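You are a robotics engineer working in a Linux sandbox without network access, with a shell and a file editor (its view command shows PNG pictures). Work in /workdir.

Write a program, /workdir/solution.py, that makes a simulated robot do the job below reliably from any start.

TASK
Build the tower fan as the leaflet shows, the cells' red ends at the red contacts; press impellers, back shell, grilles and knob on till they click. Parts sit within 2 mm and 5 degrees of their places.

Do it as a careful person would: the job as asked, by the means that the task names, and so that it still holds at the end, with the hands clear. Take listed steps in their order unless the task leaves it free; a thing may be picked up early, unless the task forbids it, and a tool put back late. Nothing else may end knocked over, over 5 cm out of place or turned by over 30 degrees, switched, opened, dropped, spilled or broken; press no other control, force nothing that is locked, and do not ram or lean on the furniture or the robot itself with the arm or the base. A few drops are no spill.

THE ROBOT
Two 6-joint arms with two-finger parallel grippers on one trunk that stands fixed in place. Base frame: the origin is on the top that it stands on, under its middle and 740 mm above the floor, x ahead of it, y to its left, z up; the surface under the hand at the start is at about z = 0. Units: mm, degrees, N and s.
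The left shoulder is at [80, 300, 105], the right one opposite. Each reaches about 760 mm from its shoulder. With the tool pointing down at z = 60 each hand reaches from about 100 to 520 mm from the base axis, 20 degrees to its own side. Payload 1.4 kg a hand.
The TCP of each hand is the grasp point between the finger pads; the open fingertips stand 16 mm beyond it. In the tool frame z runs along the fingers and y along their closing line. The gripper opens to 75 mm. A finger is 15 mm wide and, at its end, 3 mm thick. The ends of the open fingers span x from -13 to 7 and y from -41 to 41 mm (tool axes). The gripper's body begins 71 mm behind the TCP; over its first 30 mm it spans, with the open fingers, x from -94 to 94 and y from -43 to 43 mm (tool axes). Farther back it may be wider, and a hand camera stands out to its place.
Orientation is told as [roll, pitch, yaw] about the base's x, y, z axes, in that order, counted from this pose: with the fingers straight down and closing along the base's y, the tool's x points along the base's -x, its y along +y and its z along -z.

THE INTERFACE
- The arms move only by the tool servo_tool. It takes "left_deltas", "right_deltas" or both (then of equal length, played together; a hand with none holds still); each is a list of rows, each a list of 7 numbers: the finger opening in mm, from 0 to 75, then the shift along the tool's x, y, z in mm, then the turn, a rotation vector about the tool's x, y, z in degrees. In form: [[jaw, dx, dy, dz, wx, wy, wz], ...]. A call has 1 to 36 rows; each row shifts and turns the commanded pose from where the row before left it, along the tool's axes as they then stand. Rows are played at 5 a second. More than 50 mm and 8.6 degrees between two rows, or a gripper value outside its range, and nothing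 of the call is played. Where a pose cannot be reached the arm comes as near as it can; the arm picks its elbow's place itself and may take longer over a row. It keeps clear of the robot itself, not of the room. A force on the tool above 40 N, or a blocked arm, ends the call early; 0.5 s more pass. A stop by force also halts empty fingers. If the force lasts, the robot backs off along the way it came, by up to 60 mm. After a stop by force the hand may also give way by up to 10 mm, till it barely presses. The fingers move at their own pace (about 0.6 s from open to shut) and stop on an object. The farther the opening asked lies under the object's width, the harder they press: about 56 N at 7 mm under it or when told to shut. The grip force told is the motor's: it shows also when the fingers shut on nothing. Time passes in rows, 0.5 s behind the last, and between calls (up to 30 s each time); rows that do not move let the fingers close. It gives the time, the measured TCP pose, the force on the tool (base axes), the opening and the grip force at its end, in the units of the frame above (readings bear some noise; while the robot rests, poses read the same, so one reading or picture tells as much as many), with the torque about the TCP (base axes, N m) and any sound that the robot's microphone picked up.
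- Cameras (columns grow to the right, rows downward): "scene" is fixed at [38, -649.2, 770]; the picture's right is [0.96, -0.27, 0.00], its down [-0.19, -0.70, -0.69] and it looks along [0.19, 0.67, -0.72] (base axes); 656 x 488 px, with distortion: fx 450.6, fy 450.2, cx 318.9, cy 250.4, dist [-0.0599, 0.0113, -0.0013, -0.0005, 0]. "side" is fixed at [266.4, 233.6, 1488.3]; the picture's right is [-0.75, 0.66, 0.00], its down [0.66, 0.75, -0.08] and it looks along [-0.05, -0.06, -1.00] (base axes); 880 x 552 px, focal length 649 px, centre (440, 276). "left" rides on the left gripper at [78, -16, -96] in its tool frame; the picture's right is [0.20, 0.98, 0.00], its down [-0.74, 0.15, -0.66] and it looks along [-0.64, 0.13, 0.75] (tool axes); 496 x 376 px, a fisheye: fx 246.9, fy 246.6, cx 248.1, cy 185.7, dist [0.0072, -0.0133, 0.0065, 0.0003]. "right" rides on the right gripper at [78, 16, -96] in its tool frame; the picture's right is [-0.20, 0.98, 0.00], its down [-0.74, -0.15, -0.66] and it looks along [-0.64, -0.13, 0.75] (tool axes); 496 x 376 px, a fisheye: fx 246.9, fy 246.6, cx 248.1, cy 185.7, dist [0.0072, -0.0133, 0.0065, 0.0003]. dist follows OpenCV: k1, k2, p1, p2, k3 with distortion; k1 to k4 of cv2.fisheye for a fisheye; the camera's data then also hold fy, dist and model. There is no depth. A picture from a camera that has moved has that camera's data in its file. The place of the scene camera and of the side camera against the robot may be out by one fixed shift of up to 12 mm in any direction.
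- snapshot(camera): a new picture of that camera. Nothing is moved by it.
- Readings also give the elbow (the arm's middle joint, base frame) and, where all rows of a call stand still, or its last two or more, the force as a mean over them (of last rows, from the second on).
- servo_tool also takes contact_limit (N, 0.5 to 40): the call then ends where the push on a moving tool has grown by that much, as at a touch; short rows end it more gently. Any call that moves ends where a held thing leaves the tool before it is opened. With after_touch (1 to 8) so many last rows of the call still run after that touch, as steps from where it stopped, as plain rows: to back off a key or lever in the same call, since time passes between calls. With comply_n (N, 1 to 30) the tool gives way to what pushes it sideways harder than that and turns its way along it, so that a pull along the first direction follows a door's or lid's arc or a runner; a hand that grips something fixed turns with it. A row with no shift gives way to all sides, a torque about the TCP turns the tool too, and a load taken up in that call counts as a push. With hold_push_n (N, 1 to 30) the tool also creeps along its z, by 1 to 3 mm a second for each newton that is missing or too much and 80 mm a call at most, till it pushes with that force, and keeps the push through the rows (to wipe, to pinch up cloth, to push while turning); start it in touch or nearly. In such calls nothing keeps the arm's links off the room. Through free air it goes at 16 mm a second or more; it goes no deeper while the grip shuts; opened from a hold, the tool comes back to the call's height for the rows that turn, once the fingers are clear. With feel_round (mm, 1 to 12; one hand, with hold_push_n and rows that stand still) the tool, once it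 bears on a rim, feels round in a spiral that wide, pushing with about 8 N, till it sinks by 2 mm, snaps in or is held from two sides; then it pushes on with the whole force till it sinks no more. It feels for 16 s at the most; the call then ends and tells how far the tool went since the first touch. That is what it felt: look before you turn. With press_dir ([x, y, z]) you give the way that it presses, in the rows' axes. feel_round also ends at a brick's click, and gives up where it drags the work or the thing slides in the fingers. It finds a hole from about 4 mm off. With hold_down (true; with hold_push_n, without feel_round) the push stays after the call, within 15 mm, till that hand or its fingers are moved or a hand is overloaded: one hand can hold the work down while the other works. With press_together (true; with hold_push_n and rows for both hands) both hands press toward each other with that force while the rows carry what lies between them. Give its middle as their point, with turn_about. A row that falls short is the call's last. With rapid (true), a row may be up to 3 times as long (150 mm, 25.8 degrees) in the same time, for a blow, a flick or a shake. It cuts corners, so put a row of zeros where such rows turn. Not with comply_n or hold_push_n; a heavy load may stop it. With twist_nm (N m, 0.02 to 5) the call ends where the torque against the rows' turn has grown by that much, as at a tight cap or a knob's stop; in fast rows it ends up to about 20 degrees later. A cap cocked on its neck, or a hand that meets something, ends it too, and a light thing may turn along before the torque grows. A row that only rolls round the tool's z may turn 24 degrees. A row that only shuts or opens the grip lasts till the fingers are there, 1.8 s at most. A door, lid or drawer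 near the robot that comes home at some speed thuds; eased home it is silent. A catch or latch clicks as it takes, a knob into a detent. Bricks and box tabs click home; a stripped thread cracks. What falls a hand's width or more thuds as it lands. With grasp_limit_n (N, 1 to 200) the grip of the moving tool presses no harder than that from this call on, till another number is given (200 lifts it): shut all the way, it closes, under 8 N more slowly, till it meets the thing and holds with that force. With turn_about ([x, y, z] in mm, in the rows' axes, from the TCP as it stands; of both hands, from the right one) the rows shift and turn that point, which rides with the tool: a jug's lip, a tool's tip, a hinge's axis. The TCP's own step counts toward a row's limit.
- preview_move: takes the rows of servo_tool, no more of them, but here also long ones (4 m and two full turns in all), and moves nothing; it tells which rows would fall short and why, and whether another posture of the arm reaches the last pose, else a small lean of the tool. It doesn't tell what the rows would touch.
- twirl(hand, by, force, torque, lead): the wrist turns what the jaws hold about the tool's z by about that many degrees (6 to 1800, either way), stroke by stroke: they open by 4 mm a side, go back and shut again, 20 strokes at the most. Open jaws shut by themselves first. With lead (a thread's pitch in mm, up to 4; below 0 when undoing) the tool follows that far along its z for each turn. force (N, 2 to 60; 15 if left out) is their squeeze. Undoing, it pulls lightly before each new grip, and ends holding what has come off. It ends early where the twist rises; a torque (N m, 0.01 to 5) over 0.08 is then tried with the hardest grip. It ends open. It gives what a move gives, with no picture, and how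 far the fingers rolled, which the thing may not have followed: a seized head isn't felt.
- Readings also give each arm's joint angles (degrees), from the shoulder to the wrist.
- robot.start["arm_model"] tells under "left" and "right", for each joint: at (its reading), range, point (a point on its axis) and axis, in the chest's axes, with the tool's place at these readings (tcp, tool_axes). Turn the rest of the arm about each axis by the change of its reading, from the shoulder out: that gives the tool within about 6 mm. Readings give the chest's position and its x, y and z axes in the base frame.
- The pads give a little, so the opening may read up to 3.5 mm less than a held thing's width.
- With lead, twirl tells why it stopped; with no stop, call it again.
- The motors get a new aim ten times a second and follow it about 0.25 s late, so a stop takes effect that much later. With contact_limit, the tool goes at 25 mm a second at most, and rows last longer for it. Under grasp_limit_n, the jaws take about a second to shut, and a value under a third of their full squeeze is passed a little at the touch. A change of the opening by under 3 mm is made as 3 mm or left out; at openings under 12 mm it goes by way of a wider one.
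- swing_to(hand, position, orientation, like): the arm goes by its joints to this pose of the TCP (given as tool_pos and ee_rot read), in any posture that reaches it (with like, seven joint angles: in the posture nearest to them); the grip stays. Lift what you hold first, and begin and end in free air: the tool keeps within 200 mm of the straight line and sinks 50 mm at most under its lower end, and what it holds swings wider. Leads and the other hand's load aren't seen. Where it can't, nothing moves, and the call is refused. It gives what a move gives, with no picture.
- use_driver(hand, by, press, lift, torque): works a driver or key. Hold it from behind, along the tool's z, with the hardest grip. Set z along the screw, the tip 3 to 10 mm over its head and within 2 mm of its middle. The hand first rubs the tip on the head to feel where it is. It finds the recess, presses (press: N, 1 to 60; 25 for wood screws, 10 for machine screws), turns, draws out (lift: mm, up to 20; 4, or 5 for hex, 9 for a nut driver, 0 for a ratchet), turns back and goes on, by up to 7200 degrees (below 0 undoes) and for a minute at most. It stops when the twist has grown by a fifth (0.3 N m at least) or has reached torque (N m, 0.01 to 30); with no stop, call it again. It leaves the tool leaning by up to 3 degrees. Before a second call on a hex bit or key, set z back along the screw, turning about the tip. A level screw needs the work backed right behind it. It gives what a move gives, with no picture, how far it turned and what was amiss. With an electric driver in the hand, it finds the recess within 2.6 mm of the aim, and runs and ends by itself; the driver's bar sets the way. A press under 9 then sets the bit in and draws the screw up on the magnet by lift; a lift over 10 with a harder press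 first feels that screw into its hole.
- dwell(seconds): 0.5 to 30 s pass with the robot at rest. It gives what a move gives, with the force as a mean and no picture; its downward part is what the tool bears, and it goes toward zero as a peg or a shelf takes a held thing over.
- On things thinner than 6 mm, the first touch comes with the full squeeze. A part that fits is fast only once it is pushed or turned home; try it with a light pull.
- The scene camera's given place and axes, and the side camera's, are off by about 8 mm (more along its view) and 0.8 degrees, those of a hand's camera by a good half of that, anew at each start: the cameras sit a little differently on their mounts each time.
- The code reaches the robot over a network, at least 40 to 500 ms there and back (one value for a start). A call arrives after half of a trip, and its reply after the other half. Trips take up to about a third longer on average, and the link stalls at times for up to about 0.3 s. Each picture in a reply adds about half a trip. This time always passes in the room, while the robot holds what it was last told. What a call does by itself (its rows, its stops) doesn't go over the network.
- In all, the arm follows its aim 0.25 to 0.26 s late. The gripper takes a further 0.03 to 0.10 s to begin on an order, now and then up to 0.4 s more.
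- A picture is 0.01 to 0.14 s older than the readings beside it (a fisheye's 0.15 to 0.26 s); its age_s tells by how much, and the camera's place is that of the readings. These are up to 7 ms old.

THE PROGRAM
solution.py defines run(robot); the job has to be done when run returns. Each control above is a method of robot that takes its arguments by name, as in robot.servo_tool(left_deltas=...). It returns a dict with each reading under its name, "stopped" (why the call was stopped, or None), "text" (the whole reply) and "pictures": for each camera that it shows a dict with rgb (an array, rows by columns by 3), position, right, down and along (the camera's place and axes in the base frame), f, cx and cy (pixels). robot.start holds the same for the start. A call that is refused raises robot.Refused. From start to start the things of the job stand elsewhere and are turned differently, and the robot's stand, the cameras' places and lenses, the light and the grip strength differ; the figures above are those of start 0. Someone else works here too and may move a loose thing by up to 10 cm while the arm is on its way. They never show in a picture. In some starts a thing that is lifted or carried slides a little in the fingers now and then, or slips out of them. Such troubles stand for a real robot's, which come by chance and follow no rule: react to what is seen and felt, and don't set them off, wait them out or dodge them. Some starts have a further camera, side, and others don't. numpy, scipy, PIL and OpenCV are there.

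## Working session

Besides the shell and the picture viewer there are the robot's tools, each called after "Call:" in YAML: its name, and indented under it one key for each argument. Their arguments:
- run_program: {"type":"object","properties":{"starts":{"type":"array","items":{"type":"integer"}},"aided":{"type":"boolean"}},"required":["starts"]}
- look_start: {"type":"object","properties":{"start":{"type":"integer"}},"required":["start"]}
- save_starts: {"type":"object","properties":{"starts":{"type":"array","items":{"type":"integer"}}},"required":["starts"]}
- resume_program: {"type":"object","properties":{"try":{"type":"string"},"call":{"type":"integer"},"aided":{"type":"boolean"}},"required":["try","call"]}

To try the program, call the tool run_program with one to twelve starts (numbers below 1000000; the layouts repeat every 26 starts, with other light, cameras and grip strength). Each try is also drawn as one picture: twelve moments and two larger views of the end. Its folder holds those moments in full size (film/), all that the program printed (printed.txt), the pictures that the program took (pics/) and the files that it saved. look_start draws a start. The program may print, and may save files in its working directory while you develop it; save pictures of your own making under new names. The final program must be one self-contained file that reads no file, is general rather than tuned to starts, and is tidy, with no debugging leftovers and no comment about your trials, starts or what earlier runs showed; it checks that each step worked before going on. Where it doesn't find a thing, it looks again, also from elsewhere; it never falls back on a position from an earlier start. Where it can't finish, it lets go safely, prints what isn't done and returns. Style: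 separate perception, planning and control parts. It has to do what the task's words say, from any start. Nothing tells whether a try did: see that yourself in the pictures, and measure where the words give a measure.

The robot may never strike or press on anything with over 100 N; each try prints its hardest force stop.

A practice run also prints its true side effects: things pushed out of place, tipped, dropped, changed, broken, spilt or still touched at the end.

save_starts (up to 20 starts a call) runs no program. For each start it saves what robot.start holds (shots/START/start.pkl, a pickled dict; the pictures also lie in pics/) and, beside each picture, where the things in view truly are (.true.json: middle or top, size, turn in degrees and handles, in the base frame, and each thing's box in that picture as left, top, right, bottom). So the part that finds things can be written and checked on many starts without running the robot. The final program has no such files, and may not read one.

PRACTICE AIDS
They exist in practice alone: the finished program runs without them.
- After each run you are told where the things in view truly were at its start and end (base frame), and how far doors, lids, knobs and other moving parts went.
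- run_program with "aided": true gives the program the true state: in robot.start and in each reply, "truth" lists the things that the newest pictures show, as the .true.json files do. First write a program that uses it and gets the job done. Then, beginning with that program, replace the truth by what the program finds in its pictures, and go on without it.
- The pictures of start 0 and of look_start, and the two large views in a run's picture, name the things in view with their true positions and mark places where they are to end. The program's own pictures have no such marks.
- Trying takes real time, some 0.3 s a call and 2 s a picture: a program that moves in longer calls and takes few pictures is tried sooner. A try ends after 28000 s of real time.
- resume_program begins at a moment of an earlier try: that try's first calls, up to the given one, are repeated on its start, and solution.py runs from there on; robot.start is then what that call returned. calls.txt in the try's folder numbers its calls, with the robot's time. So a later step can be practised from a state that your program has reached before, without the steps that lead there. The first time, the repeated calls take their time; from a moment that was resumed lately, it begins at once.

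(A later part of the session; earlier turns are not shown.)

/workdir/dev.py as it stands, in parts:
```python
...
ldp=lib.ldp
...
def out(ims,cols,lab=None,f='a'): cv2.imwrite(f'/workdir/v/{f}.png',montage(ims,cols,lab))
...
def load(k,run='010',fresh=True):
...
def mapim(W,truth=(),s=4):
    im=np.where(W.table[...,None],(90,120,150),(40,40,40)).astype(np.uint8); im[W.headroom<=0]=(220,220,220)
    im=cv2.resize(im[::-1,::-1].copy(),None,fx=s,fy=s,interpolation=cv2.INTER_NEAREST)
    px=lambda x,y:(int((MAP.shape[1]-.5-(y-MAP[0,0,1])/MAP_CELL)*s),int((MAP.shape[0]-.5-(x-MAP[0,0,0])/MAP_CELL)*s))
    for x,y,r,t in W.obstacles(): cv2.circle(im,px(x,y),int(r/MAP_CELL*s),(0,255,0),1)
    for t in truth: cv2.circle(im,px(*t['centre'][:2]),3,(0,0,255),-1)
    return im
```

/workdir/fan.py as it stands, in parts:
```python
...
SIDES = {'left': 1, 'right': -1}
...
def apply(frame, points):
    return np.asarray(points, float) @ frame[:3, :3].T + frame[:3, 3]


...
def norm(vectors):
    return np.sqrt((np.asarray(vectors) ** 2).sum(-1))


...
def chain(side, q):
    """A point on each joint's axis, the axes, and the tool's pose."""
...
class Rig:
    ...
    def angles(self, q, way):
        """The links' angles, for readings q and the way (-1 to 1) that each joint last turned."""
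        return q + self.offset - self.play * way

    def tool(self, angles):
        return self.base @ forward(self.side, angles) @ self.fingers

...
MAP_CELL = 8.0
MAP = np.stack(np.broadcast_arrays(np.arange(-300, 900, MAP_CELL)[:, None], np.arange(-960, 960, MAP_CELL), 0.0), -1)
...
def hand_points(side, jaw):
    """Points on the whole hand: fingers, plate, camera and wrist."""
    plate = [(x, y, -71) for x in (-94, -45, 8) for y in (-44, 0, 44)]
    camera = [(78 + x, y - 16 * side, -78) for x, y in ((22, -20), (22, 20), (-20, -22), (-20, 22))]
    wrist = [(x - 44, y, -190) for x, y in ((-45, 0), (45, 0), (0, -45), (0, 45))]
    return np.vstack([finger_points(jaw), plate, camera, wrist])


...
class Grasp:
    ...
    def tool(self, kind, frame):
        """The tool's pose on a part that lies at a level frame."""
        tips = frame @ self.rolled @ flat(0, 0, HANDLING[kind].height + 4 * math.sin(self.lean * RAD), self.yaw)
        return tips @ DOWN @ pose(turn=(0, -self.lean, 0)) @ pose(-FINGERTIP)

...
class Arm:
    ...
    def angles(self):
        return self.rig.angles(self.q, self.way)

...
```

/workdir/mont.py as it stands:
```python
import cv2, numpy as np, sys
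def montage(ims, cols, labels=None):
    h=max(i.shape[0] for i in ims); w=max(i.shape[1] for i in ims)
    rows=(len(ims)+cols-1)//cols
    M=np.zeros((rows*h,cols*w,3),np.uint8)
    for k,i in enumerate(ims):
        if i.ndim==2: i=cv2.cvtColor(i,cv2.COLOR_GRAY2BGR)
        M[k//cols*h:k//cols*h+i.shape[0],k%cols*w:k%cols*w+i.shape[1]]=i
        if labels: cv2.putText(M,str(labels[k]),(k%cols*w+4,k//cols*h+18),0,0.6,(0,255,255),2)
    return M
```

```bash
cd /workdir && awk '/ck 188/{f=1} f{print} /ck 434/{exit}' runs/013_start5/notes.txt | head -44 | cut -c1-150; echo; awk '/ck 401/{f=1} f{print}' runs/013_start9/notes.txt | head -30 | cut -c1-150
```

```text
IMPELLER L [162.3 490.0 0.0] -> seat [61.5 0.0] yaw 30 0 lean 0 roll 0 ease 41 ck 188 t 331
  seen [163.2 491.8 -0.0] truth [-4.8 -1.4 7.0] z[0.0, 15.0] tilt 0 yaw -104.0
  seen [163.0 491.8 -0.1] truth [-4.6 -1.5 7.0] z[0.0, 15.0] tilt 0 yaw -104.0
  lower 1 [-0.0 0.1 -1.1] [2.2 -0.4 2.9]
   load 197 w 33.80 0.93 0.75 [-0.2 0.6 0.4 -0.1 -0.3 0.7]
   load 199 w 30.80 0.56 0.73 [-0.3 -0.0 -2.3 -0.4 0.2 9.1]
   asm 0.96 0.40 [-0.6 0.1 -0.1 0.1 0.3 0.3]
  settle 0 [2.2 -0.2 -0.8 -0.1 -0.0 0.1]
   load 201 w 30.80 0.65 0.73 [0.2 -0.1 -2.3 -0.4 0.1 11.2]
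   asm 0.97 0.42 [-0.1 0.1 -0.3 0.2 0.2 0.0]
   trim 2 [0.6 -3.0 -0.0] [-0.2 0.2 -0.0]
   load 204 w 30.60 0.70 0.73 [0.2 -0.1 -2.5 -0.4 0.1 11.0]
   asm 0.97 0.41 [0.4 0.1 0.2 0.1 0.2 0.0]
  sink 3 h 9.85 11.78 [-0.1 0.2 9.9 -0.0 -0.6 0.2] [-3.5 3.0 3.0]
   load 208 w 30.60 0.64 0.73 [0.2 -0.2 -2.3 -0.4 0.1 11.2]
   asm 0.96 0.41 [-0.2 -0.0 -0.6 0.2 0.2 -0.0]
   trim 8 [-0.1 -1.0 -0.0] [-0.3 -0.2 -0.0]
   load 217 w 30.60 0.68 0.71 [0.1 -0.1 -2.3 -0.4 0.1 11.0]
   asm 0.96 0.41 [0.1 -0.1 -0.1 0.0 0.1 0.1]
  sink 2 h 9.99 10.89 [-0.6 0.7 10.0 -0.1 -0.8 0.3] [-3.5 4.5 2.4]
   load 220 w 30.60 0.69 0.73 [0.0 -0.0 -2.3 -0.4 0.1 11.1]
   asm 0.96 0.41 [-0.3 0.1 -0.7 0.0 0.2 0.1]
   trim 6 [-0.4 1.5 -0.0] [0.5 0.2 -0.0]
   load 227 w 30.60 0.73 0.72 [0.1 0.1 -2.5 -0.4 0.1 11.1]
   asm 0.97 0.41 [-0.3 0.3 0.0 0.4 0.3 -0.1]
  sink 3 h 6.39 10.95 [-0.3 -1.0 6.4 -1.3 -0.0 0.4] [-1.6 3.1 1.3]
   load 232 w 30.60 0.73 0.71 [0.2 0.0 -2.5 -0.4 0.1 11.2]
   asm 0.98 0.42 [0.2 0.5 -0.2 0.2 0.3 0.0]
   trim 5 [0.4 -2.5 -0.0] [0.4 -0.1 -0.0]
   load 238 w 30.60 0.70 0.74 [0.2 -0.2 -2.6 -0.4 0.1 10.8]
   asm 0.97 0.41 [-0.1 -0.2 -0.4 0.2 0.4 -0.1]
  sink 3 h 10.30 13.19 [0.4 0.6 10.3 0.1 -0.5 0.3] [-3.9 4.6 2.7]
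   load 242 w 30.60 0.74 0.74 [0.1 0.1 -2.5 -0.4 0.1 11.0]
   asm 0.95 0.41 [0.3 -0.5 -0.7 0.1 0.2 -0.0]
   trim 9 [-2.7 -0.3 -0.0] [-0.5 0.2 -0.0]
   load 252 w 30.60 0.73 0.74 [0.2 0.1 -2.8 -0.4 0.2 10.8]
   asm 0.93 0.41 [0.4 -0.7 -0.3 0.6 0.1 -0.1]
   trim 4 [-1.2 0.2 -0.0] [-0.4 -0.4 -0.0]
   load 257 w 30.60 0.76 0.72 [0.2 0.0 -2.6 -0.4 0.2 10.6]
   asm 0.97 0.41 [0.3 0.2 -0.2 0.6 0.2 -0.1]
  sink 3 h 6.56 10.74 [-2.4 -1.1 6.6 -2.0 -0.2 0.6] [-4.2 4.5 1.7]
   load 262 w 30.60 0.66 0.73 [0.1 -0.0 -2.4 -0.4 0.1 10.9]
   asm 0.95 0.42 [0.1 0.6 0.0 0.7 0.2 0.0]
   trim 12 [1.5 -3.5 -0.0] [-0.3 -1.4 -0.0]

DUCT R [526.3 -277.1 0.0] -> seat [61.5 0.0] yaw 75 180 lean 0 roll 0 ease 38 ck 401 t 598
  seen [525.3 -277.3 1.8] truth [-0.3 0.3 13.0] z[0.0, 26.0] tilt 0 yaw -93.0
  seen [526.8 -277.9 2.0] truth [-1.8 0.9 13.0] z[0.0, 26.0] tilt 0 yaw -93.0
  lower 3 [-0.1 -0.4 -1.6] [7.9 0.3 -0.1]
   load 412 w 47.80 0.70 0.85 [-0.3 -1.8 0.5 -0.2 -0.1 -0.0]
   load 414 w 47.80 0.75 0.85 [-0.1 -1.4 0.1 -0.2 0.2 -0.0]
   asm 0.93 0.66 [0.4 0.1 -0.7 0.1 0.2 0.1]
  settle 2 [0.3 -1.2 0.4 -0.1 0.1 -0.0]
   load 419 w 47.80 0.85 0.86 [0.2 -1.0 -0.3 -0.1 -0.4 -0.0]
   asm 0.82 0.65 [-0.9 0.2 0.5 0.2 0.4 0.1]
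   trim 5 [-0.1 3.0 0.0] [0.2 -0.4 0.0]
   load 425 w 47.80 0.86 0.85 [0.2 -1.0 -0.3 -0.0 -0.3 0.0]
   asm 0.87 0.70 [0.0 -0.6 -0.6 0.2 0.1 0.2]
   trim 5 [-0.5 -1.1 0.0] [-0.2 -0.2 0.0]
   load 431 w 47.80 0.82 0.86 [0.2 -1.0 -0.4 -0.1 -0.3 0.0]
   asm 0.87 0.69 [0.1 -1.0 -0.6 0.1 0.0 0.1]
   trim 1 [-0.9 -0.3 0.0] [-0.2 0.0 0.0]
   load 433 w 47.80 0.83 0.85 [0.2 -1.1 -0.3 -0.1 -0.3 0.0]
   asm 0.89 0.71 [0.0 -0.3 -0.7 0.2 -0.0 0.1]
  sink 2 h 6.09 7.34 [-0.4 0.5 6.1 0.7 0.0 -0.2] [-3.8 -5.8 -0.9]
   load 437 w 47.80 0.78 0.85 [0.1 -1.3 -0.2 -0.3 -0.1 -0.0]
   asm 0.90 0.69 [-0.1 -0.3 -0.5 0.3 0.2 0.0]
   trim 10 [-0.6 -1.5 0.0] [-0.1 0.1 0.0]
   load 448 w 47.80 0.80 0.86 [0.3 -0.9 -0.6 -0.1 -0.4 -0.0]
   asm 0.92 0.71 [-0.0 0.3 0.0 0.2 0.3 -0.0]
  sink 3 h 5.15 16.38 [-0.0 0.8 5.1 -0.7 0.4 0.0] [-2.5 -5.4 -0.6]
   load 453 w 47.80 0.81 0.86 [0.2 -1.1 -0.3 -0.1 -0.2 0.0]
   asm 0.86 0.67 [-0.2 0.8 0.7 0.3 0.3 -0.0]
   trim 2 [0.8 3.2 0.0] [-0.4 -0.3 0.0]
   load 456 w 47.80 0.81 0.86 [0.3 -1.0 -0.5 -0.0 -0.5 -0.0]
```

```bash
cd /workdir && export OMP_NUM_THREADS=1 && cat > t.py <<'E'
from dev import *
def pr(k,a,b):
    D=ldp(f'runs/013_start{k}/log.pkl'); q=None
    for c in D['calls']:
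        if 'aim' in c:
            if a<=c['n']<=b and q is not None: print(c['n'],c['tag'][:6].ljust(6),c['rows'],'dq',(c['q']-q).round(1),'lag',(c['aim']-c['q']).round(1),'bias',c['bias'].round(1)[1:4],'z %.1f'%c['tool'][2,3],c['reply'][c['h']+'_ft_force'][2])
            q=c['q']
pr(5,198,231); print(); pr(9,430,452)
E
python3 t.py | sed 's/  */ /g'
```

```text
198 insert 29 dq [121.6 22. -34.5 12.5 -1.6 -32. ] lag [ 0.3 1.3 -1.6 1.1 -0.2 -0.2] bias [-0.3 -0. 0. ] z 85.2 -2.1
200 insert 4 dq [-0.7 0.2 2.1 -2.3 0.6 0.6] lag [-0.3 1.2 0.3 -0.5 0.7 0.9] bias [-0.2 -0.1 0.1] z 75.2 2.0
202 trim 4 dq [-0.1 0. -0. -0.4 -0.4 -0. ] lag [-0. -0.2 -0.2 -0.8 -0.7 0.1] bias [-0.2 -0.2 0.1] z 74.9 1.1
203 trim 4 dq [ 0. -0. 0. -0.2 -0.2 0. ] lag [-0.1 -0.1 -0.2 -0.5 -0.6 0.1] bias [-0.2 -0.2 0.1] z 74.7 1.0
205 sink 3 dq [ 0. 0.3 0. -0. -0. -0.1] lag [-0.1 1.8 -0.2 0.1 0.2 0.2] bias [-0.2 -0.2 0.1] z 72.9 3.1
206 sink 3 dq [-0. 0. 0. 0. -0. -0.] lag [-0. 1.8 -0.2 0.1 0.2 0.1] bias [-0.2 -0.2 0.1] z 72.9 2.0
207 sink 3 dq [-0. 0. 0. -0. 0. -0.] lag [-0. 1.8 -0.2 0.1 0.1 0.1] bias [-0.2 -0.2 0.1] z 72.8 3.0
209 trim 4 dq [ 0.1 -0. -0.2 0.2 0.1 0.1] lag [-0.2 -0.1 -0. -0.9 -0.8 -0. ] bias [-0.2 -0.2 0.1] z 73.7 -0.6
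210 trim 4 dq [-0. -0. 0. 0.1 -0.3 -0. ] lag [-0. -0.1 -0.2 -1. -0.7 0.1] bias [-0.2 -0.2 0.1] z 73.7 -0.8
211 trim 4 dq [-0.1 0. -0. 0.1 -0.1 0. ] lag [ 0. -0.2 -0.2 -1.2 -0.7 0.1] bias [-0.2 -0.2 0.1] z 73.7 -0.6
212 trim 4 dq [-0. 0. -0. -0. 0.1 -0.1] lag [-0. -0.2 -0.2 -1.2 0. 0.1] bias [-0.2 -0.2 0.1] z 73.7 -1.2
213 trim 4 dq [ 0. -0. -0. -0.1 0.1 0. ] lag [-0.1 -0.2 -0.2 -1.2 0. 0.1] bias [-0.2 -0.2 0.1] z 73.7 -0.2
214 trim 4 dq [-0.1 -0. 0. -0.1 -0.1 -0. ] lag [-0. -0.1 -0.2 -1.2 0.2 0.1] bias [-0.2 -0.2 0.1] z 73.8 0.4
215 trim 4 dq [ 0.1 -0. 0. -0.3 0.1 0.1] lag [-0.2 -0.2 -0.2 -1. -0.9 0. ] bias [-0.2 -0.2 0.1] z 73.5 0.8
216 trim 4 dq [-0.1 0. -0. 0.1 -0.2 0. ] lag [ 0. -0.2 -0.2 0. -0.9 0.1] bias [-0.2 -0.2 0.1] z 73.5 -0.6
218 sink 3 dq [-0. 0.1 0.1 -0.1 0.1 -0.1] lag [-0.1 1.8 -0.3 0.2 0. 0.2] bias [-0.2 -0.2 0.1] z 72.7 3.1
219 sink 3 dq [-0. 0. -0. 0. -0. -0.] lag [-0. 1.8 -0.2 0.1 0.1 0.1] bias [-0.2 -0.2 0.1] z 72.6 2.4
221 trim 4 dq [ 0. -0.1 -0.1 0.3 0.1 0. ] lag [-0.1 -0.1 -0.1 0.9 0.9 0.1] bias [-0.2 -0.2 0.1] z 73.4 0.3
222 trim 4 dq [-0. -0. -0. 0.1 -0. -0. ] lag [-0. -0.2 -0.2 0.9 1. 0.1] bias [-0.2 -0.2 0.1] z 73.5 -0.1
223 trim 4 dq [-0. -0. 0. -0. 0. -0.] lag [-0.1 -0.2 -0.2 1. 1. 0.1] bias [-0.2 -0.2 0.1] z 73.5 -1.2
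224 trim 4 dq [ 0.1 0. -0. 0.5 -0.1 0. ] lag [-0.1 -0.2 -0.2 0.5 0.2 0.1] bias [-0.2 -0.2 0.1] z 73.7 -1.1
225 trim 4 dq [-0.1 -0. 0. -0.4 0.1 -0. ] lag [ 0. -0.2 -0.2 -0.6 1. 0.1] bias [-0.2 -0.2 0.1] z 73.6 0.3
226 trim 4 dq [-0. 0. -0.1 0. 0. -0. ] lag [-0. -0.2 -0.1 0.1 1.1 0.1] bias [-0.2 -0.2 0.1] z 73.6 -1.3
228 sink 3 dq [-0. 0.6 0.2 -0. 0.1 0. ] lag [-0.1 1.4 -0.4 0.1 0. 0.1] bias [-0.2 -0.2 0.1] z 70.2 0.3
229 sink 3 dq [ 0. 0.2 -0. 0. 0. -0. ] lag [-0.1 1.3 -0.2 0.1 0.1 0.1] bias [-0.2 -0.2 0.1] z 69.3 2.1
230 sink 3 dq [-0.1 0. 0. 0. -0.1 0. ] lag [ 0. 1.5 -0.2 0. 0.2 0.1] bias [-0.2 -0.2 0.1] z 69.1 1.3
231 insert 2 dq [ 0.5 -1.2 -0.4 0.2 0.7 0.1] lag [ 0.6 -1. 0.2 -0.2 0.9 0. ] bias [-0.2 -0.2 0.1] z 76.2 -0.1

430 trim 4 dq [ 0. -0. 0.1 0.2 0. -0. ] lag [ 0.1 -0.5 -0.1 0.9 0.1 0.1] bias [-0.5 0. -0.2] z 67.2 1.0
432 trim 4 dq [-0. -0. 0. 0.2 -0.4 0. ] lag [ 0.1 -0.5 -0. 0.5 -0.6 0.1] bias [-0.5 0. -0.2] z 67.3 -1.5
434 sink 3 dq [ 0.1 0.2 0.1 -0.2 0. 0. ] lag [ 0. 1. -0.1 -0. 0.1 0.1] bias [-0.5 0. -0.2] z 66.8 -1.2
435 sink 3 dq [-0. 0. -0.1 0. 0. -0. ] lag [ 0.1 1. 0.1 -0.2 0.1 0.1] bias [-0.5 0. -0.2] z 66.0 -0.9
436 insert 2 dq [ 0.5 -0. -2. 1.6 0.8 0. ] lag [ 0.5 1.2 -0.7 0.6 0.8 0.1] bias [-0.5 0. -0.2] z 75.8 -3.1
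438 trim 4 dq [-0.1 0. -0.1 0.7 -0.1 -0. ] lag [ 0.2 -0.4 0.1 0.2 0.2 0.2] bias [-0.4 0. -0.2] z 76.6 -0.9
439 trim 4 dq [-0. 0. 0. 0. 0.1 0. ] lag [ 0.1 -0.4 0. -1.3 0.8 0.1] bias [-0.4 0. -0.2] z 76.6 -1.3
440 trim 4 dq [ 0. -0. -0. -0.2 -0. -0. ] lag [ 0.1 -0.4 0.1 -1.2 0.1 0.2] bias [-0.4 0. -0.2] z 76.5 -1.5
441 trim 4 dq [-0.1 -0. -0. -0. -0.1 -0.1] lag [ 0.2 -0.4 0.1 -1.2 0.2 0.2] bias [-0.4 0. -0.2] z 76.8 -1.5
442 trim 4 dq [-0.1 0. -0.1 0.2 0. 0. ] lag [ 0.1 -0.5 0.1 -1.4 1. 0.1] bias [-0.4 0. -0.2] z 76.9 -1.9
443 trim 4 dq [-0. -0.1 0. -0.6 -0. 0. ] lag [ 0.1 -0.4 0. -0.9 0.2 0.1] bias [-0.4 0. -0.2] z 76.9 -0.3
444 trim 4 dq [-0. -0. -0. 0. -0.1 -0. ] lag [ 0.1 -0.4 0. 0.6 0.2 0.2] bias [-0.4 0. -0.2] z 76.9 -0.2
445 trim 4 dq [-0. 0. -0. 0.1 0. -0. ] lag [ 0.1 -0.4 0.1 0.6 0.1 0.1] bias [-0.4 0. -0.2] z 77.0 -0.3
446 trim 4 dq [-0. 0. -0. 0.2 -0. -0. ] lag [ 0.1 -0.4 0.1 0.5 0.2 0.1] bias [-0.4 0. -0.2] z 77.1 -1.0
447 trim 4 dq [0. 0. 0. 0.1 0. 0. ] lag [ 0.1 -0.4 0. 0.5 0.1 0.1] bias [-0.4 0. -0.2] z 77.0 -2.0
449 sink 3 dq [ 0.1 1.4 0.1 -0.2 0. 0. ] lag [ 0. 1. -0.1 0. 0.1 0.1] bias [-0.4 0. -0.2] z 67.0 0.4
450 sink 3 dq [ 0. 0. -0. -0. -0. 0.] lag [ 0.1 1.1 0. -0.1 0.1 0.1] bias [-0.4 0. -0.2] z 66.1 0.6
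451 sink 3 dq [-0. 0.2 -0. 0. 0. -0. ] lag [ 0.1 1. 0. -0.2 0.1 0.1] bias [-0.4 0. -0.2] z 65.8 -0.6
452 insert 2 dq [-0.4 -1. 0.7 -0.4 -0.5 -0.2] lag [-0.1 -1.7 1.1 -0.9 -0.3 -0.5] bias [-0.4 0. -0.2] z 68.7 1.8
```

```bash
cd /workdir && export OMP_NUM_THREADS=1 && cat > t.py <<'E'
from dev import *
R=[]
for k in (0,1,2,3,4,5,6,7,9,10,14,18):
    D=ldp(f'runs/013_start{k}/log.pkl'); last={}
    for c in D['calls']:
        if 'aim' not in c or 'stopped' not in c['reply']: continue
        h=c['h']; l=last.get(h); last[h]=c
        if l is None or c['rows']>8 or c['rows']<2 or c['tag'] in('sink','press','trim','recover') or c['name']!='servo_tool': continue
        d=c['q']-l['q']; lag=c['aim']-c['q']; pts,ax,T=chain(SIDES[h],c['q']); 
        r=norm(T[:2,3]-pts[1,:2]); re=norm(pts[2,:2]-pts[1,:2])*np.sign(c['q'][1]); rf=r-re
        for j in range(6):
            if abs(d[j])>.6 and c['tag']!='settle': R.append((k,SIDES[h],j,np.sign(d[j]),lag[j]*np.sign(d[j]),r,rf,abs(d[j])/max(1,c['rows']-1),c['reply'][h+'_grip_force']>5))
R=np.array(R)
for j in range(6):
  for s in (1,-1):
    A=R[(R[:,2]==j)&(R[:,3]==s)]
    G=[(k,h,A[(A[:,0]==k)&(A[:,1]==h),4]) for k in np.unique(A[:,0]) for h in (1,-1)]; G=[g for g in G if len(g[2])>=4]
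    if not G: continue
    X=np.c_[np.ones(len(A)),(A[:,5]-350)/100,(A[:,6]-220)/100,A[:,7]-.7,A[:,8]]; co=np.linalg.lstsq(X,A[:,4],rcond=None)[0]
    print(f'J{j+1}',s,len(A),'mean %.2f sd %.2f within %.2f'%(A[:,4].mean(),A[:,4].std(),np.sqrt(np.mean([g[2].var() for g in G]))),'coef',co,'res %.2f'%(A[:,4]-X@co).std())
    if j in(1,2,3): print('     ',' '.join('%d%s:%.1f'%(g[0],'LR'[g[1]<0],g[2].mean()) for g in G))
E
python3 t.py
```

```text
J1 1 57 mean 0.38 sd 0.22 within 0.19 coef [ 0.3   0.   -0.05 -0.    0.21] res 0.20
J1 -1 103 mean 0.43 sd 0.70 within 0.69 coef [ 0.55  0.01 -0.09  0.   -0.21] res 0.69
J2 1 274 mean 0.83 sd 0.38 within 0.31 coef [ 1.01  0.26 -0.46 -0.   -0.03] res 0.32
      0L:0.8 0R:0.9 1L:0.7 1R:0.8 2L:0.9 3L:0.7 4L:0.9 5L:0.6 5R:0.7 6R:1.2 7L:1.0 7R:0.8 9L:0.9 9R:0.6 10L:0.8 18L:1.0 18R:0.9
J2 -1 223 mean 1.06 sd 0.72 within 0.78 coef [ 1.24  0.32 -0.26 -0.    0.16] res 0.66
      0L:1.2 0R:1.2 1L:0.9 1R:1.0 2L:-0.0 4L:1.2 5L:1.2 6R:0.6 7L:1.6 7R:0.9 9L:1.0 9R:1.7 10L:1.2 18L:0.8 18R:1.1
J3 1 531 mean 0.83 sd 0.50 within 0.45 coef [ 0.84  0.02  0.27 -0.   -0.12] res 0.48
      0L:0.9 0R:0.8 1L:0.9 1R:0.7 2L:0.9 3L:1.0 4L:0.6 5L:0.8 5R:0.7 6L:0.7 6R:0.6 7L:1.2 7R:0.8 9L:0.7 9R:1.2 10L:0.7 14L:0.4 18L:0.5 18R:0.9
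J3 -1 375 mean 0.97 sd 0.56 within 0.45 coef [ 1.03 -0.07 -0.22 -0.02 -0.  ] res 0.53
      0L:0.7 0R:1.0 1L:1.2 1R:1.2 2L:1.0 3L:1.2 4L:1.1 5L:1.1 5R:1.1 6L:1.1 6R:1.2 7L:0.7 7R:0.9 9L:1.2 9R:0.6 10L:0.9 14L:1.7 18L:1.2 18R:0.7
J4 1 380 mean 0.68 sd 0.33 within 0.28 coef [ 0.68 -0.04  0.09 -0.02 -0.01] res 0.33
      0L:0.5 0R:0.6 1L:0.9 1R:0.7 2L:0.6 3L:0.3 4L:0.9 5L:0.8 5R:0.7 6L:0.7 6R:0.8 7L:0.7 7R:0.6 9L:0.6 9R:0.5 10L:0.8 14L:0.9 18L:0.8 18R:0.5
J4 -1 528 mean 0.89 sd 0.47 within 0.48 coef [ 0.93 -0.    0.32 -0.02 -0.2 ] res 0.44
      0L:0.9 0R:0.7 1L:0.9 1R:0.6 2L:1.3 3L:1.2 4L:0.7 5L:0.8 5R:0.8 6L:0.8 6R:0.9 7L:1.3 7R:0.9 9L:0.8 9R:1.1 10L:0.7 14L:0.7 18L:0.8 18R:0.8
J5 1 74 mean 0.63 sd 0.39 within 0.30 coef [ 0.47  0.17  0.22 -0.07  0.21] res 0.34
J5 -1 50 mean 0.59 sd 0.26 within 0.17 coef [ 0.54 -0.11  0.23  0.   -0.17] res 0.22
J6 1 74 mean 0.65 sd 0.24 within 0.23 coef [ 0.54 -0.06  0.33  0.    0.12] res 0.22
J6 -1 53 mean 0.42 sd 0.34 within 0.30 coef [ 0.53 -0.   -0.04  0.   -0.23] res 0.32
```

```bash
cd /workdir && export OMP_NUM_THREADS=1 && cat > stops.py <<'E'
from dev import *
import re
for d in sorted(glob.glob(f'runs/{sys.argv[1]}_start*')):
    D=ldp(d+'/log.pkl'); C=D['calls']; seen=0; N=open(d+'/notes.txt').read().split('\n')
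    for i,c in enumerate(C):
        r=c['reply']; k=[x for x in r if 'out of reach' in x]
        if c['name']=='servo_tool' and (r.get('stopped') or k) and seen<int(sys.argv[2]):
            seen+=1; e=C[i+1] if 'aim' in C[i+1] else c; h=e['h']
            j=[n for n,l in enumerate(N) if l.startswith('  STOP %d '%c['n'])][0]; plan=[l for l in N[:j] if ' ck ' in l][-1:]
            print(d.split('start')[1],c['n'],c['tag'],h,'rows',c['rows'],(r['stopped'] or r[k[0]])[:150],'\n     at',r[h+'_tool_pos'],'q',e['q'].round(),'aim',e['aim'].round(),'F',r[h+'_ft_force'],'\n     ',plan[0][:100] if plan else '')
E
python3 stops.py 013 2 | sed 's/  */ /g'
```

```text
1 315 take right rows 22 row 19 (row 19: the arm would meet the robot's body; short by 5.0 mm and 1.0 degrees) 
 at [-12.0, -119.3, 111.4] q [118. -16. 121. 67. 90. -31.] aim [119. -11. 124. 63. 91. -30.] F [1.3, 1.5, 3.0] 
 DUCT R [1.2 -126.2 0.0] -> seat [123.5 0.0] yaw 150 180 lean 0 roll 0 ease 41 ck 314 t 561
1 319 take right rows 6 row 2 (row 2: the arm would meet the robot's body; short by 22.0 mm and 2.0 degrees) 
 at [-12.4, -117.9, 127.1] q [118. -16. 117. 71. 90. -31.] aim [119. -11. 124. 63. 90. -31.] F [-0.3, 0.2, 1.9] 
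 DUCT R [1.2 -126.2 0.0] -> seat [123.5 0.0] yaw 150 180 lean 0 roll 0 ease 41 ck 318 t 569
10 243 lower left rows 3 stopped in row 3 (left hand): the force on the tool passed its limit at 40 N (the readings are from after the stop); the commanded pose is now the mea 
 at [399.0, 714.7, 32.4] q [-50. 58. 40. 66. 102. 45.] aim [-50. 56. 41. 66. 102. 45.] F [-2.5, -2.7, -0.6] 
 IMPELLER L [405.7 696.4 0.0] -> seat [123.5 0.0] yaw 45 0 lean 16 roll 0 ease 29 ck 229 t 377
10 354 take left rows 4 row 2 (row 2: the arm would meet the robot's body; short by 10.0 mm and 1.0 degrees) 
 at [88.7, -173.4, 83.6] q [81. 47. 48. 78. 87. 64.] aim [81. 51. 49. 76. 88. 63.] F [-1.4, 0.3, 2.7] 
 DUCT L [107.1 -155.3 0.0] -> seat [123.5 0.0] yaw 345 0 lean 0 roll 0 ease 40 ck 351 t 532
18 49 take left rows 4 row 1 (row 1: the arm would meet the robot's body; short by 13.0 mm and 1.0 degrees) 
 at [76.9, 439.5, 93.9] q [ -65. -38. 137. 78. 90. -107.] aim [ -63. -37. 146. 69. 91. -106.] F [0.8, 2.3, 2.9] 
 MOTOR L [82.9 428.2 0.0] -> seat [-0.5 0.0] yaw 315 0 lean 0 roll 0 ease 32 ck 44 t 119
2 100 take left rows 29 stopped in row 27 (left hand): the force on the tool passed its limit at 40 N (the readings are from after the stop); the commanded pose is now the me 
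 at [182.0, 615.3, 91.8] q [-68. 24. 83. 72. 93. 8.] aim [-78. 25. 82. 72. 94. 13.] F [-0.7, 1.0, -0.1] 
 MOTOR L [146.1 632.1 0.0] -> seat [123.5 0.0] yaw 90 0 lean 0 roll 0 ease 41 ck 99 t 211
2 104 take left rows 6 stopped in row 5 (left hand): the arm was blocked; the commanded pose is now the measured one 
 at [167.3, 613.3, 110.6] q [-71. 22. 81. 76. 93. 10.] aim [-78. 24. 84. 70. 94. 13.] F [2.3, -4.4, 1.0] 
 MOTOR L [146.1 632.1 0.0] -> seat [123.5 0.0] yaw 90 0 lean 0 roll 0 ease 41 ck 103 t 221
3 75 take left rows 23 stopped in row 23 (left hand): the arm was blocked; the commanded pose is now the measured one 
 at [296.3, 628.1, 92.8] q [-53. 43. 54. 84. 90. -9.] aim [-54. 44. 51. 86. 90. -9.] F [-1.8, -2.1, -0.8] 
 MOTOR L [296.7 631.0 0.0] -> seat [123.5 0.0] yaw 45 0 lean 0 roll 0 ease 41 ck 74 t 175
3 123 take left rows 4 row 2 (row 2: the arm would meet the robot's body; short by 8.0 mm and 1.0 degrees) 
 at [49.4, 154.5, 74.2] q [104. -21. 133. 68. 87. -47.] aim [105. -19. 137. 63. 88. -46.] F [1.2, -0.3, 3.7] 
 MOTOR L [48.6 151.1 0.0] -> seat [-0.5 0.0] yaw 210 0 lean 0 roll 0 ease 40 ck 118 t 245
4 178 search left rows 35 row 32 (row 32: the arm would meet the other arm; short by 6.0 mm and 1.0 degrees) 
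 at [147.9, -197.2, 134.9] q [ 84. 40. 50. 66. 92. -47.] aim [ 85. 42. 47. 66. 92. -48.] F [-1.1, 10.9, -4.9] 
 MOTOR L [234.6 409.0 0.0] -> seat [61.5 0.0] yaw 30 0 lean 0 roll 0 ease 40 ck 83 t 178
5 1161 take left rows 22 row 6 (row 6: the arm would meet the other arm; short by 1.0 mm and 3.0 degrees) 
 at [123.1, -203.4, 129.3] q [ 85. 40. 51. 62. 91. -23.] aim [ 91. 49. 44. 78. 91. -103.] F [0.0, 5.6, -1.5] 
 KNOB L [116.2 -190.6 0.0] -> seat [-131.5 0.0] yaw 165 0 lean 0 roll 0 ease 37 ck 1160 t 1680
5 1165 take left rows 28 row 24 (row 24: the arm would meet the other arm; short by 9.0 mm and 0.0 degrees) 
 at [97.4, -180.8, 112.2] q [ 91. 39. 57. 76. 91. -103.] aim [ 91. 49. 44. 78. 91. -103.] F [1.2, 11.0, -4.8] 
 KNOB L [116.2 -190.6 0.0] -> seat [-131.5 0.0] yaw 165 0 lean 0 roll 0 ease 37 ck 1164 t 1685
6 256 take right rows 4 row 1 (row 1: the arm would meet the robot's body; short by 14.0 mm and 2.0 degrees) 
 at [44.7, 164.9, 84.9] q [ 86. 43. 55. 80. 60. -98.] aim [ 85. 46. 60. 76. 60. -97.] F [-0.7, -3.8, 0.0] 
 IMPELLER R [45.5 153.8 0.0] -> table [116.0 -80.0] yaw 135 75 lean 32 roll 0 ease 46 ck 253 t 446
6 263 take right rows 4 row 2 (row 2: the arm would meet the robot's body; short by 7.0 mm and 0.0 degrees) 
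 at [48.2, 163.1, 68.3] q [ 85. 38. 54. 82. 59. -97.] aim [ 84. 38. 54. 82. 58. -98.] F [1.9, 8.9, 2.0] 
 IMPELLER R [44.2 152.3 0.0] -> table [116.0 -80.0] yaw 135 75 lean 32 roll 0 ease 46 ck 260 t 461
7 547 put_down left rows 33 stopped in row 27 (left hand): the arm was blocked; the commanded pose is now the measured one 
 at [158.7, 108.5, 101.9] q [ 71. -31. 134. 53. 114. 61.] aim [ 77. -25. 140. 55. 119. 75.] F [-0.1, 2.0, -4.2] 
 CELL L [589.5 71.4 0.0] -> table [164.0 128.0] yaw 0 0 lean 32 roll -20 ease 44 ck 535 t 828
```

View /workdir/runs/013_start2/film.png

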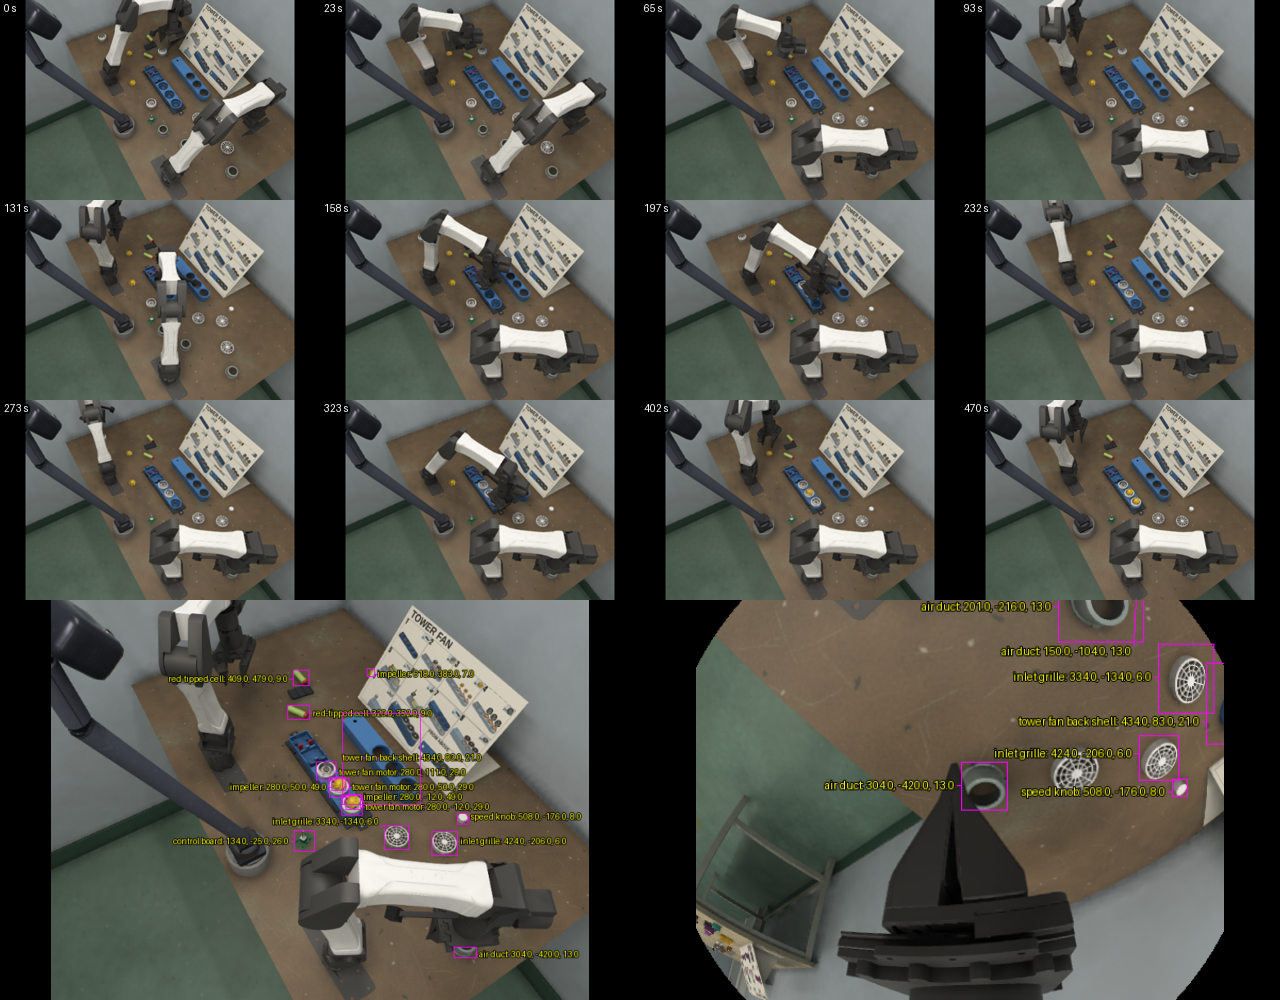

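```bash
cd /workdir && export OMP_NUM_THREADS=1 && cat >> dev.py <<'E'
def ck(k,run,n=None):
    import ex
    fs=sorted(glob.glob(f'runs/{run}_start{k}/ck_*.pkl'),key=lambda f:int(f.split('ck_')[1].split('_')[0]))
    f=fs[0] if n is None else [f for f in fs if int(f.split('ck_')[1].split('_')[0])<=n][-1]
    u=ex.Up(open(f,'rb')); u.robot=None; return u.load()[0]
def mpx(x,y,s=4): return (int((MAP.shape[1]-.5-(y-MAP[0,0,1])/MAP_CELL)*s),int((MAP.shape[0]-.5-(x-MAP[0,0,0])/MAP_CELL)*s))
E
cat > t.py <<'E'
from dev import *
ims=[]
for k,n in ((2,100),(3,75),(10,243),(7,547),(18,49),(14,None)):
    d=ck(k,'013',n); W=d['world']; D=ldp(f'runs/013_start{k}/log.pkl'); im=mapim(W,s=3)
    if n:
        c=[c for c in D['calls'] if c['n']==n+1][0]; rig=d['rigs'][0]; T=rig.tool(rig.angles(c['q'],0))
        for p in apply(T,hand_points(1,70)): cv2.circle(im,mpx(*p[:2],3),1,(255,0,255),-1)
        for p in chain(1,rig.angles(c['q'],0))[0]: cv2.circle(im,mpx(*p[:2],3),3,(0,255,255),-1)
    ims.append(im[:,20:-100])
out(ims,2,['2','3','10','7','18','14'])
E
python3 t.py
```

```text
(no output)
```

View /workdir/v/a.png

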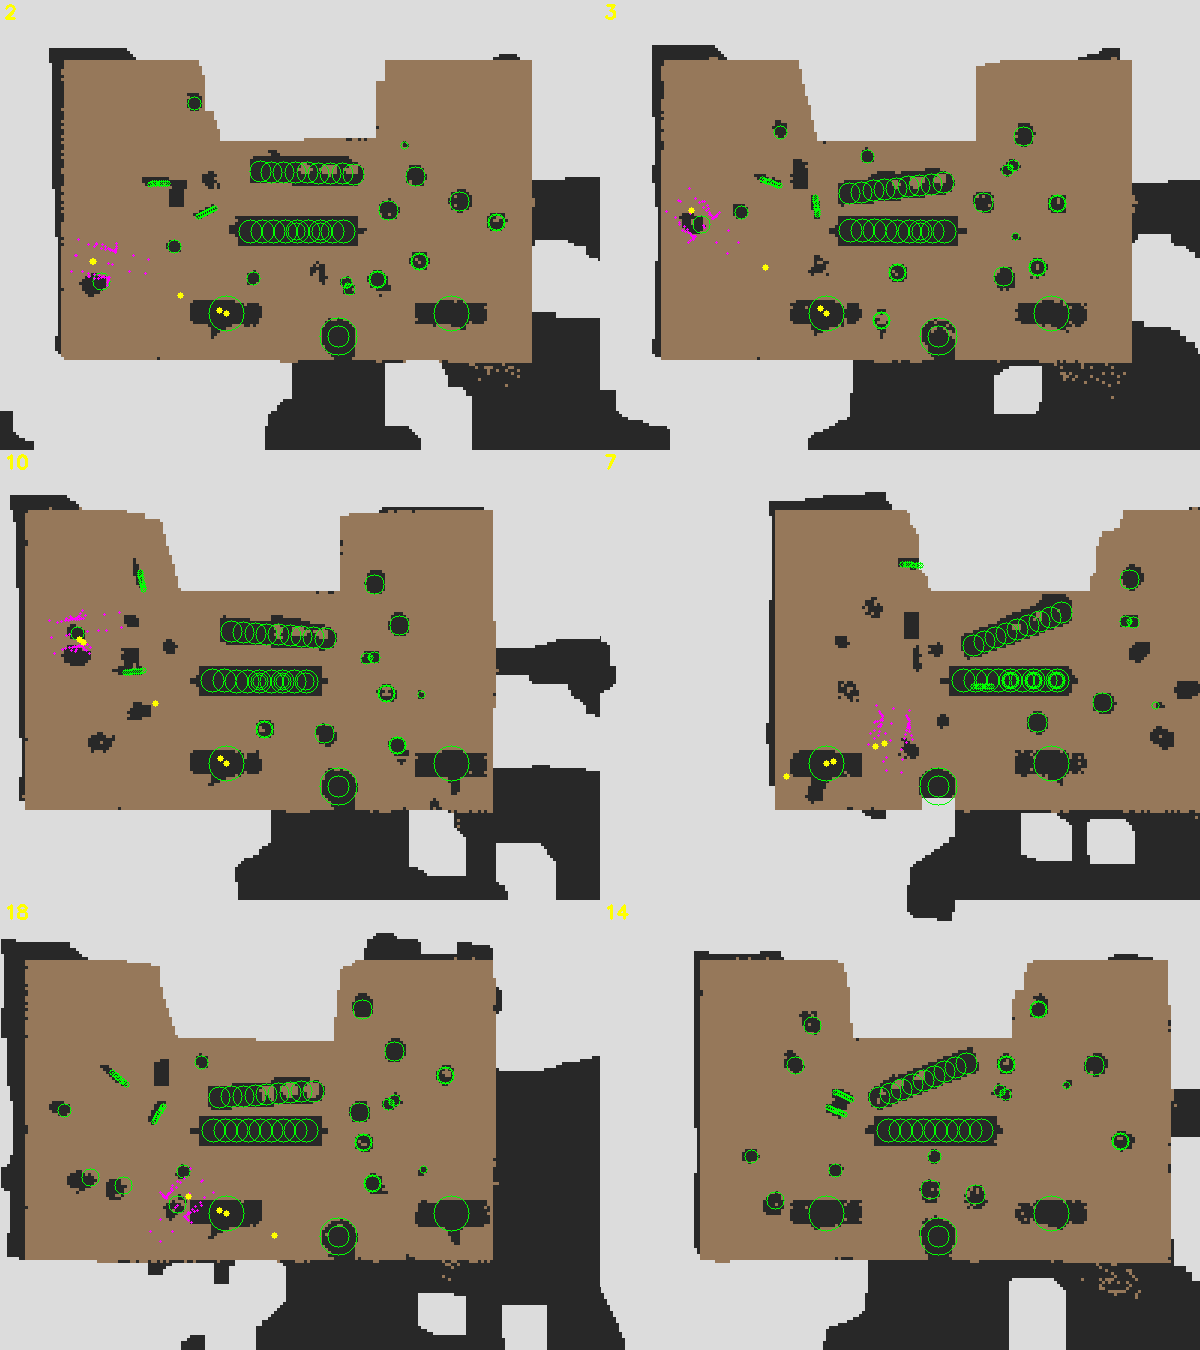

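```bash
cd /workdir && wc -l src/*.py fan.py && cat build.sh
```

```text
    91 src/a_head.py
    75 src/b_kin.py
   119 src/c_pic.py
   193 src/d_shapes.py
   109 src/e_fit.py
   104 src/f_rig.py
   146 src/g_find.py
   194 src/h_world.py
   150 src/k_plan.py
   186 src/l_grasp.py
   179 src/m_arm.py
   338 src/n_job.py
  1884 fan.py
  3768 total
#!/bin/bash
cd /workdir && cat src/*.py > fan.py && python3 -c "import fan"
```

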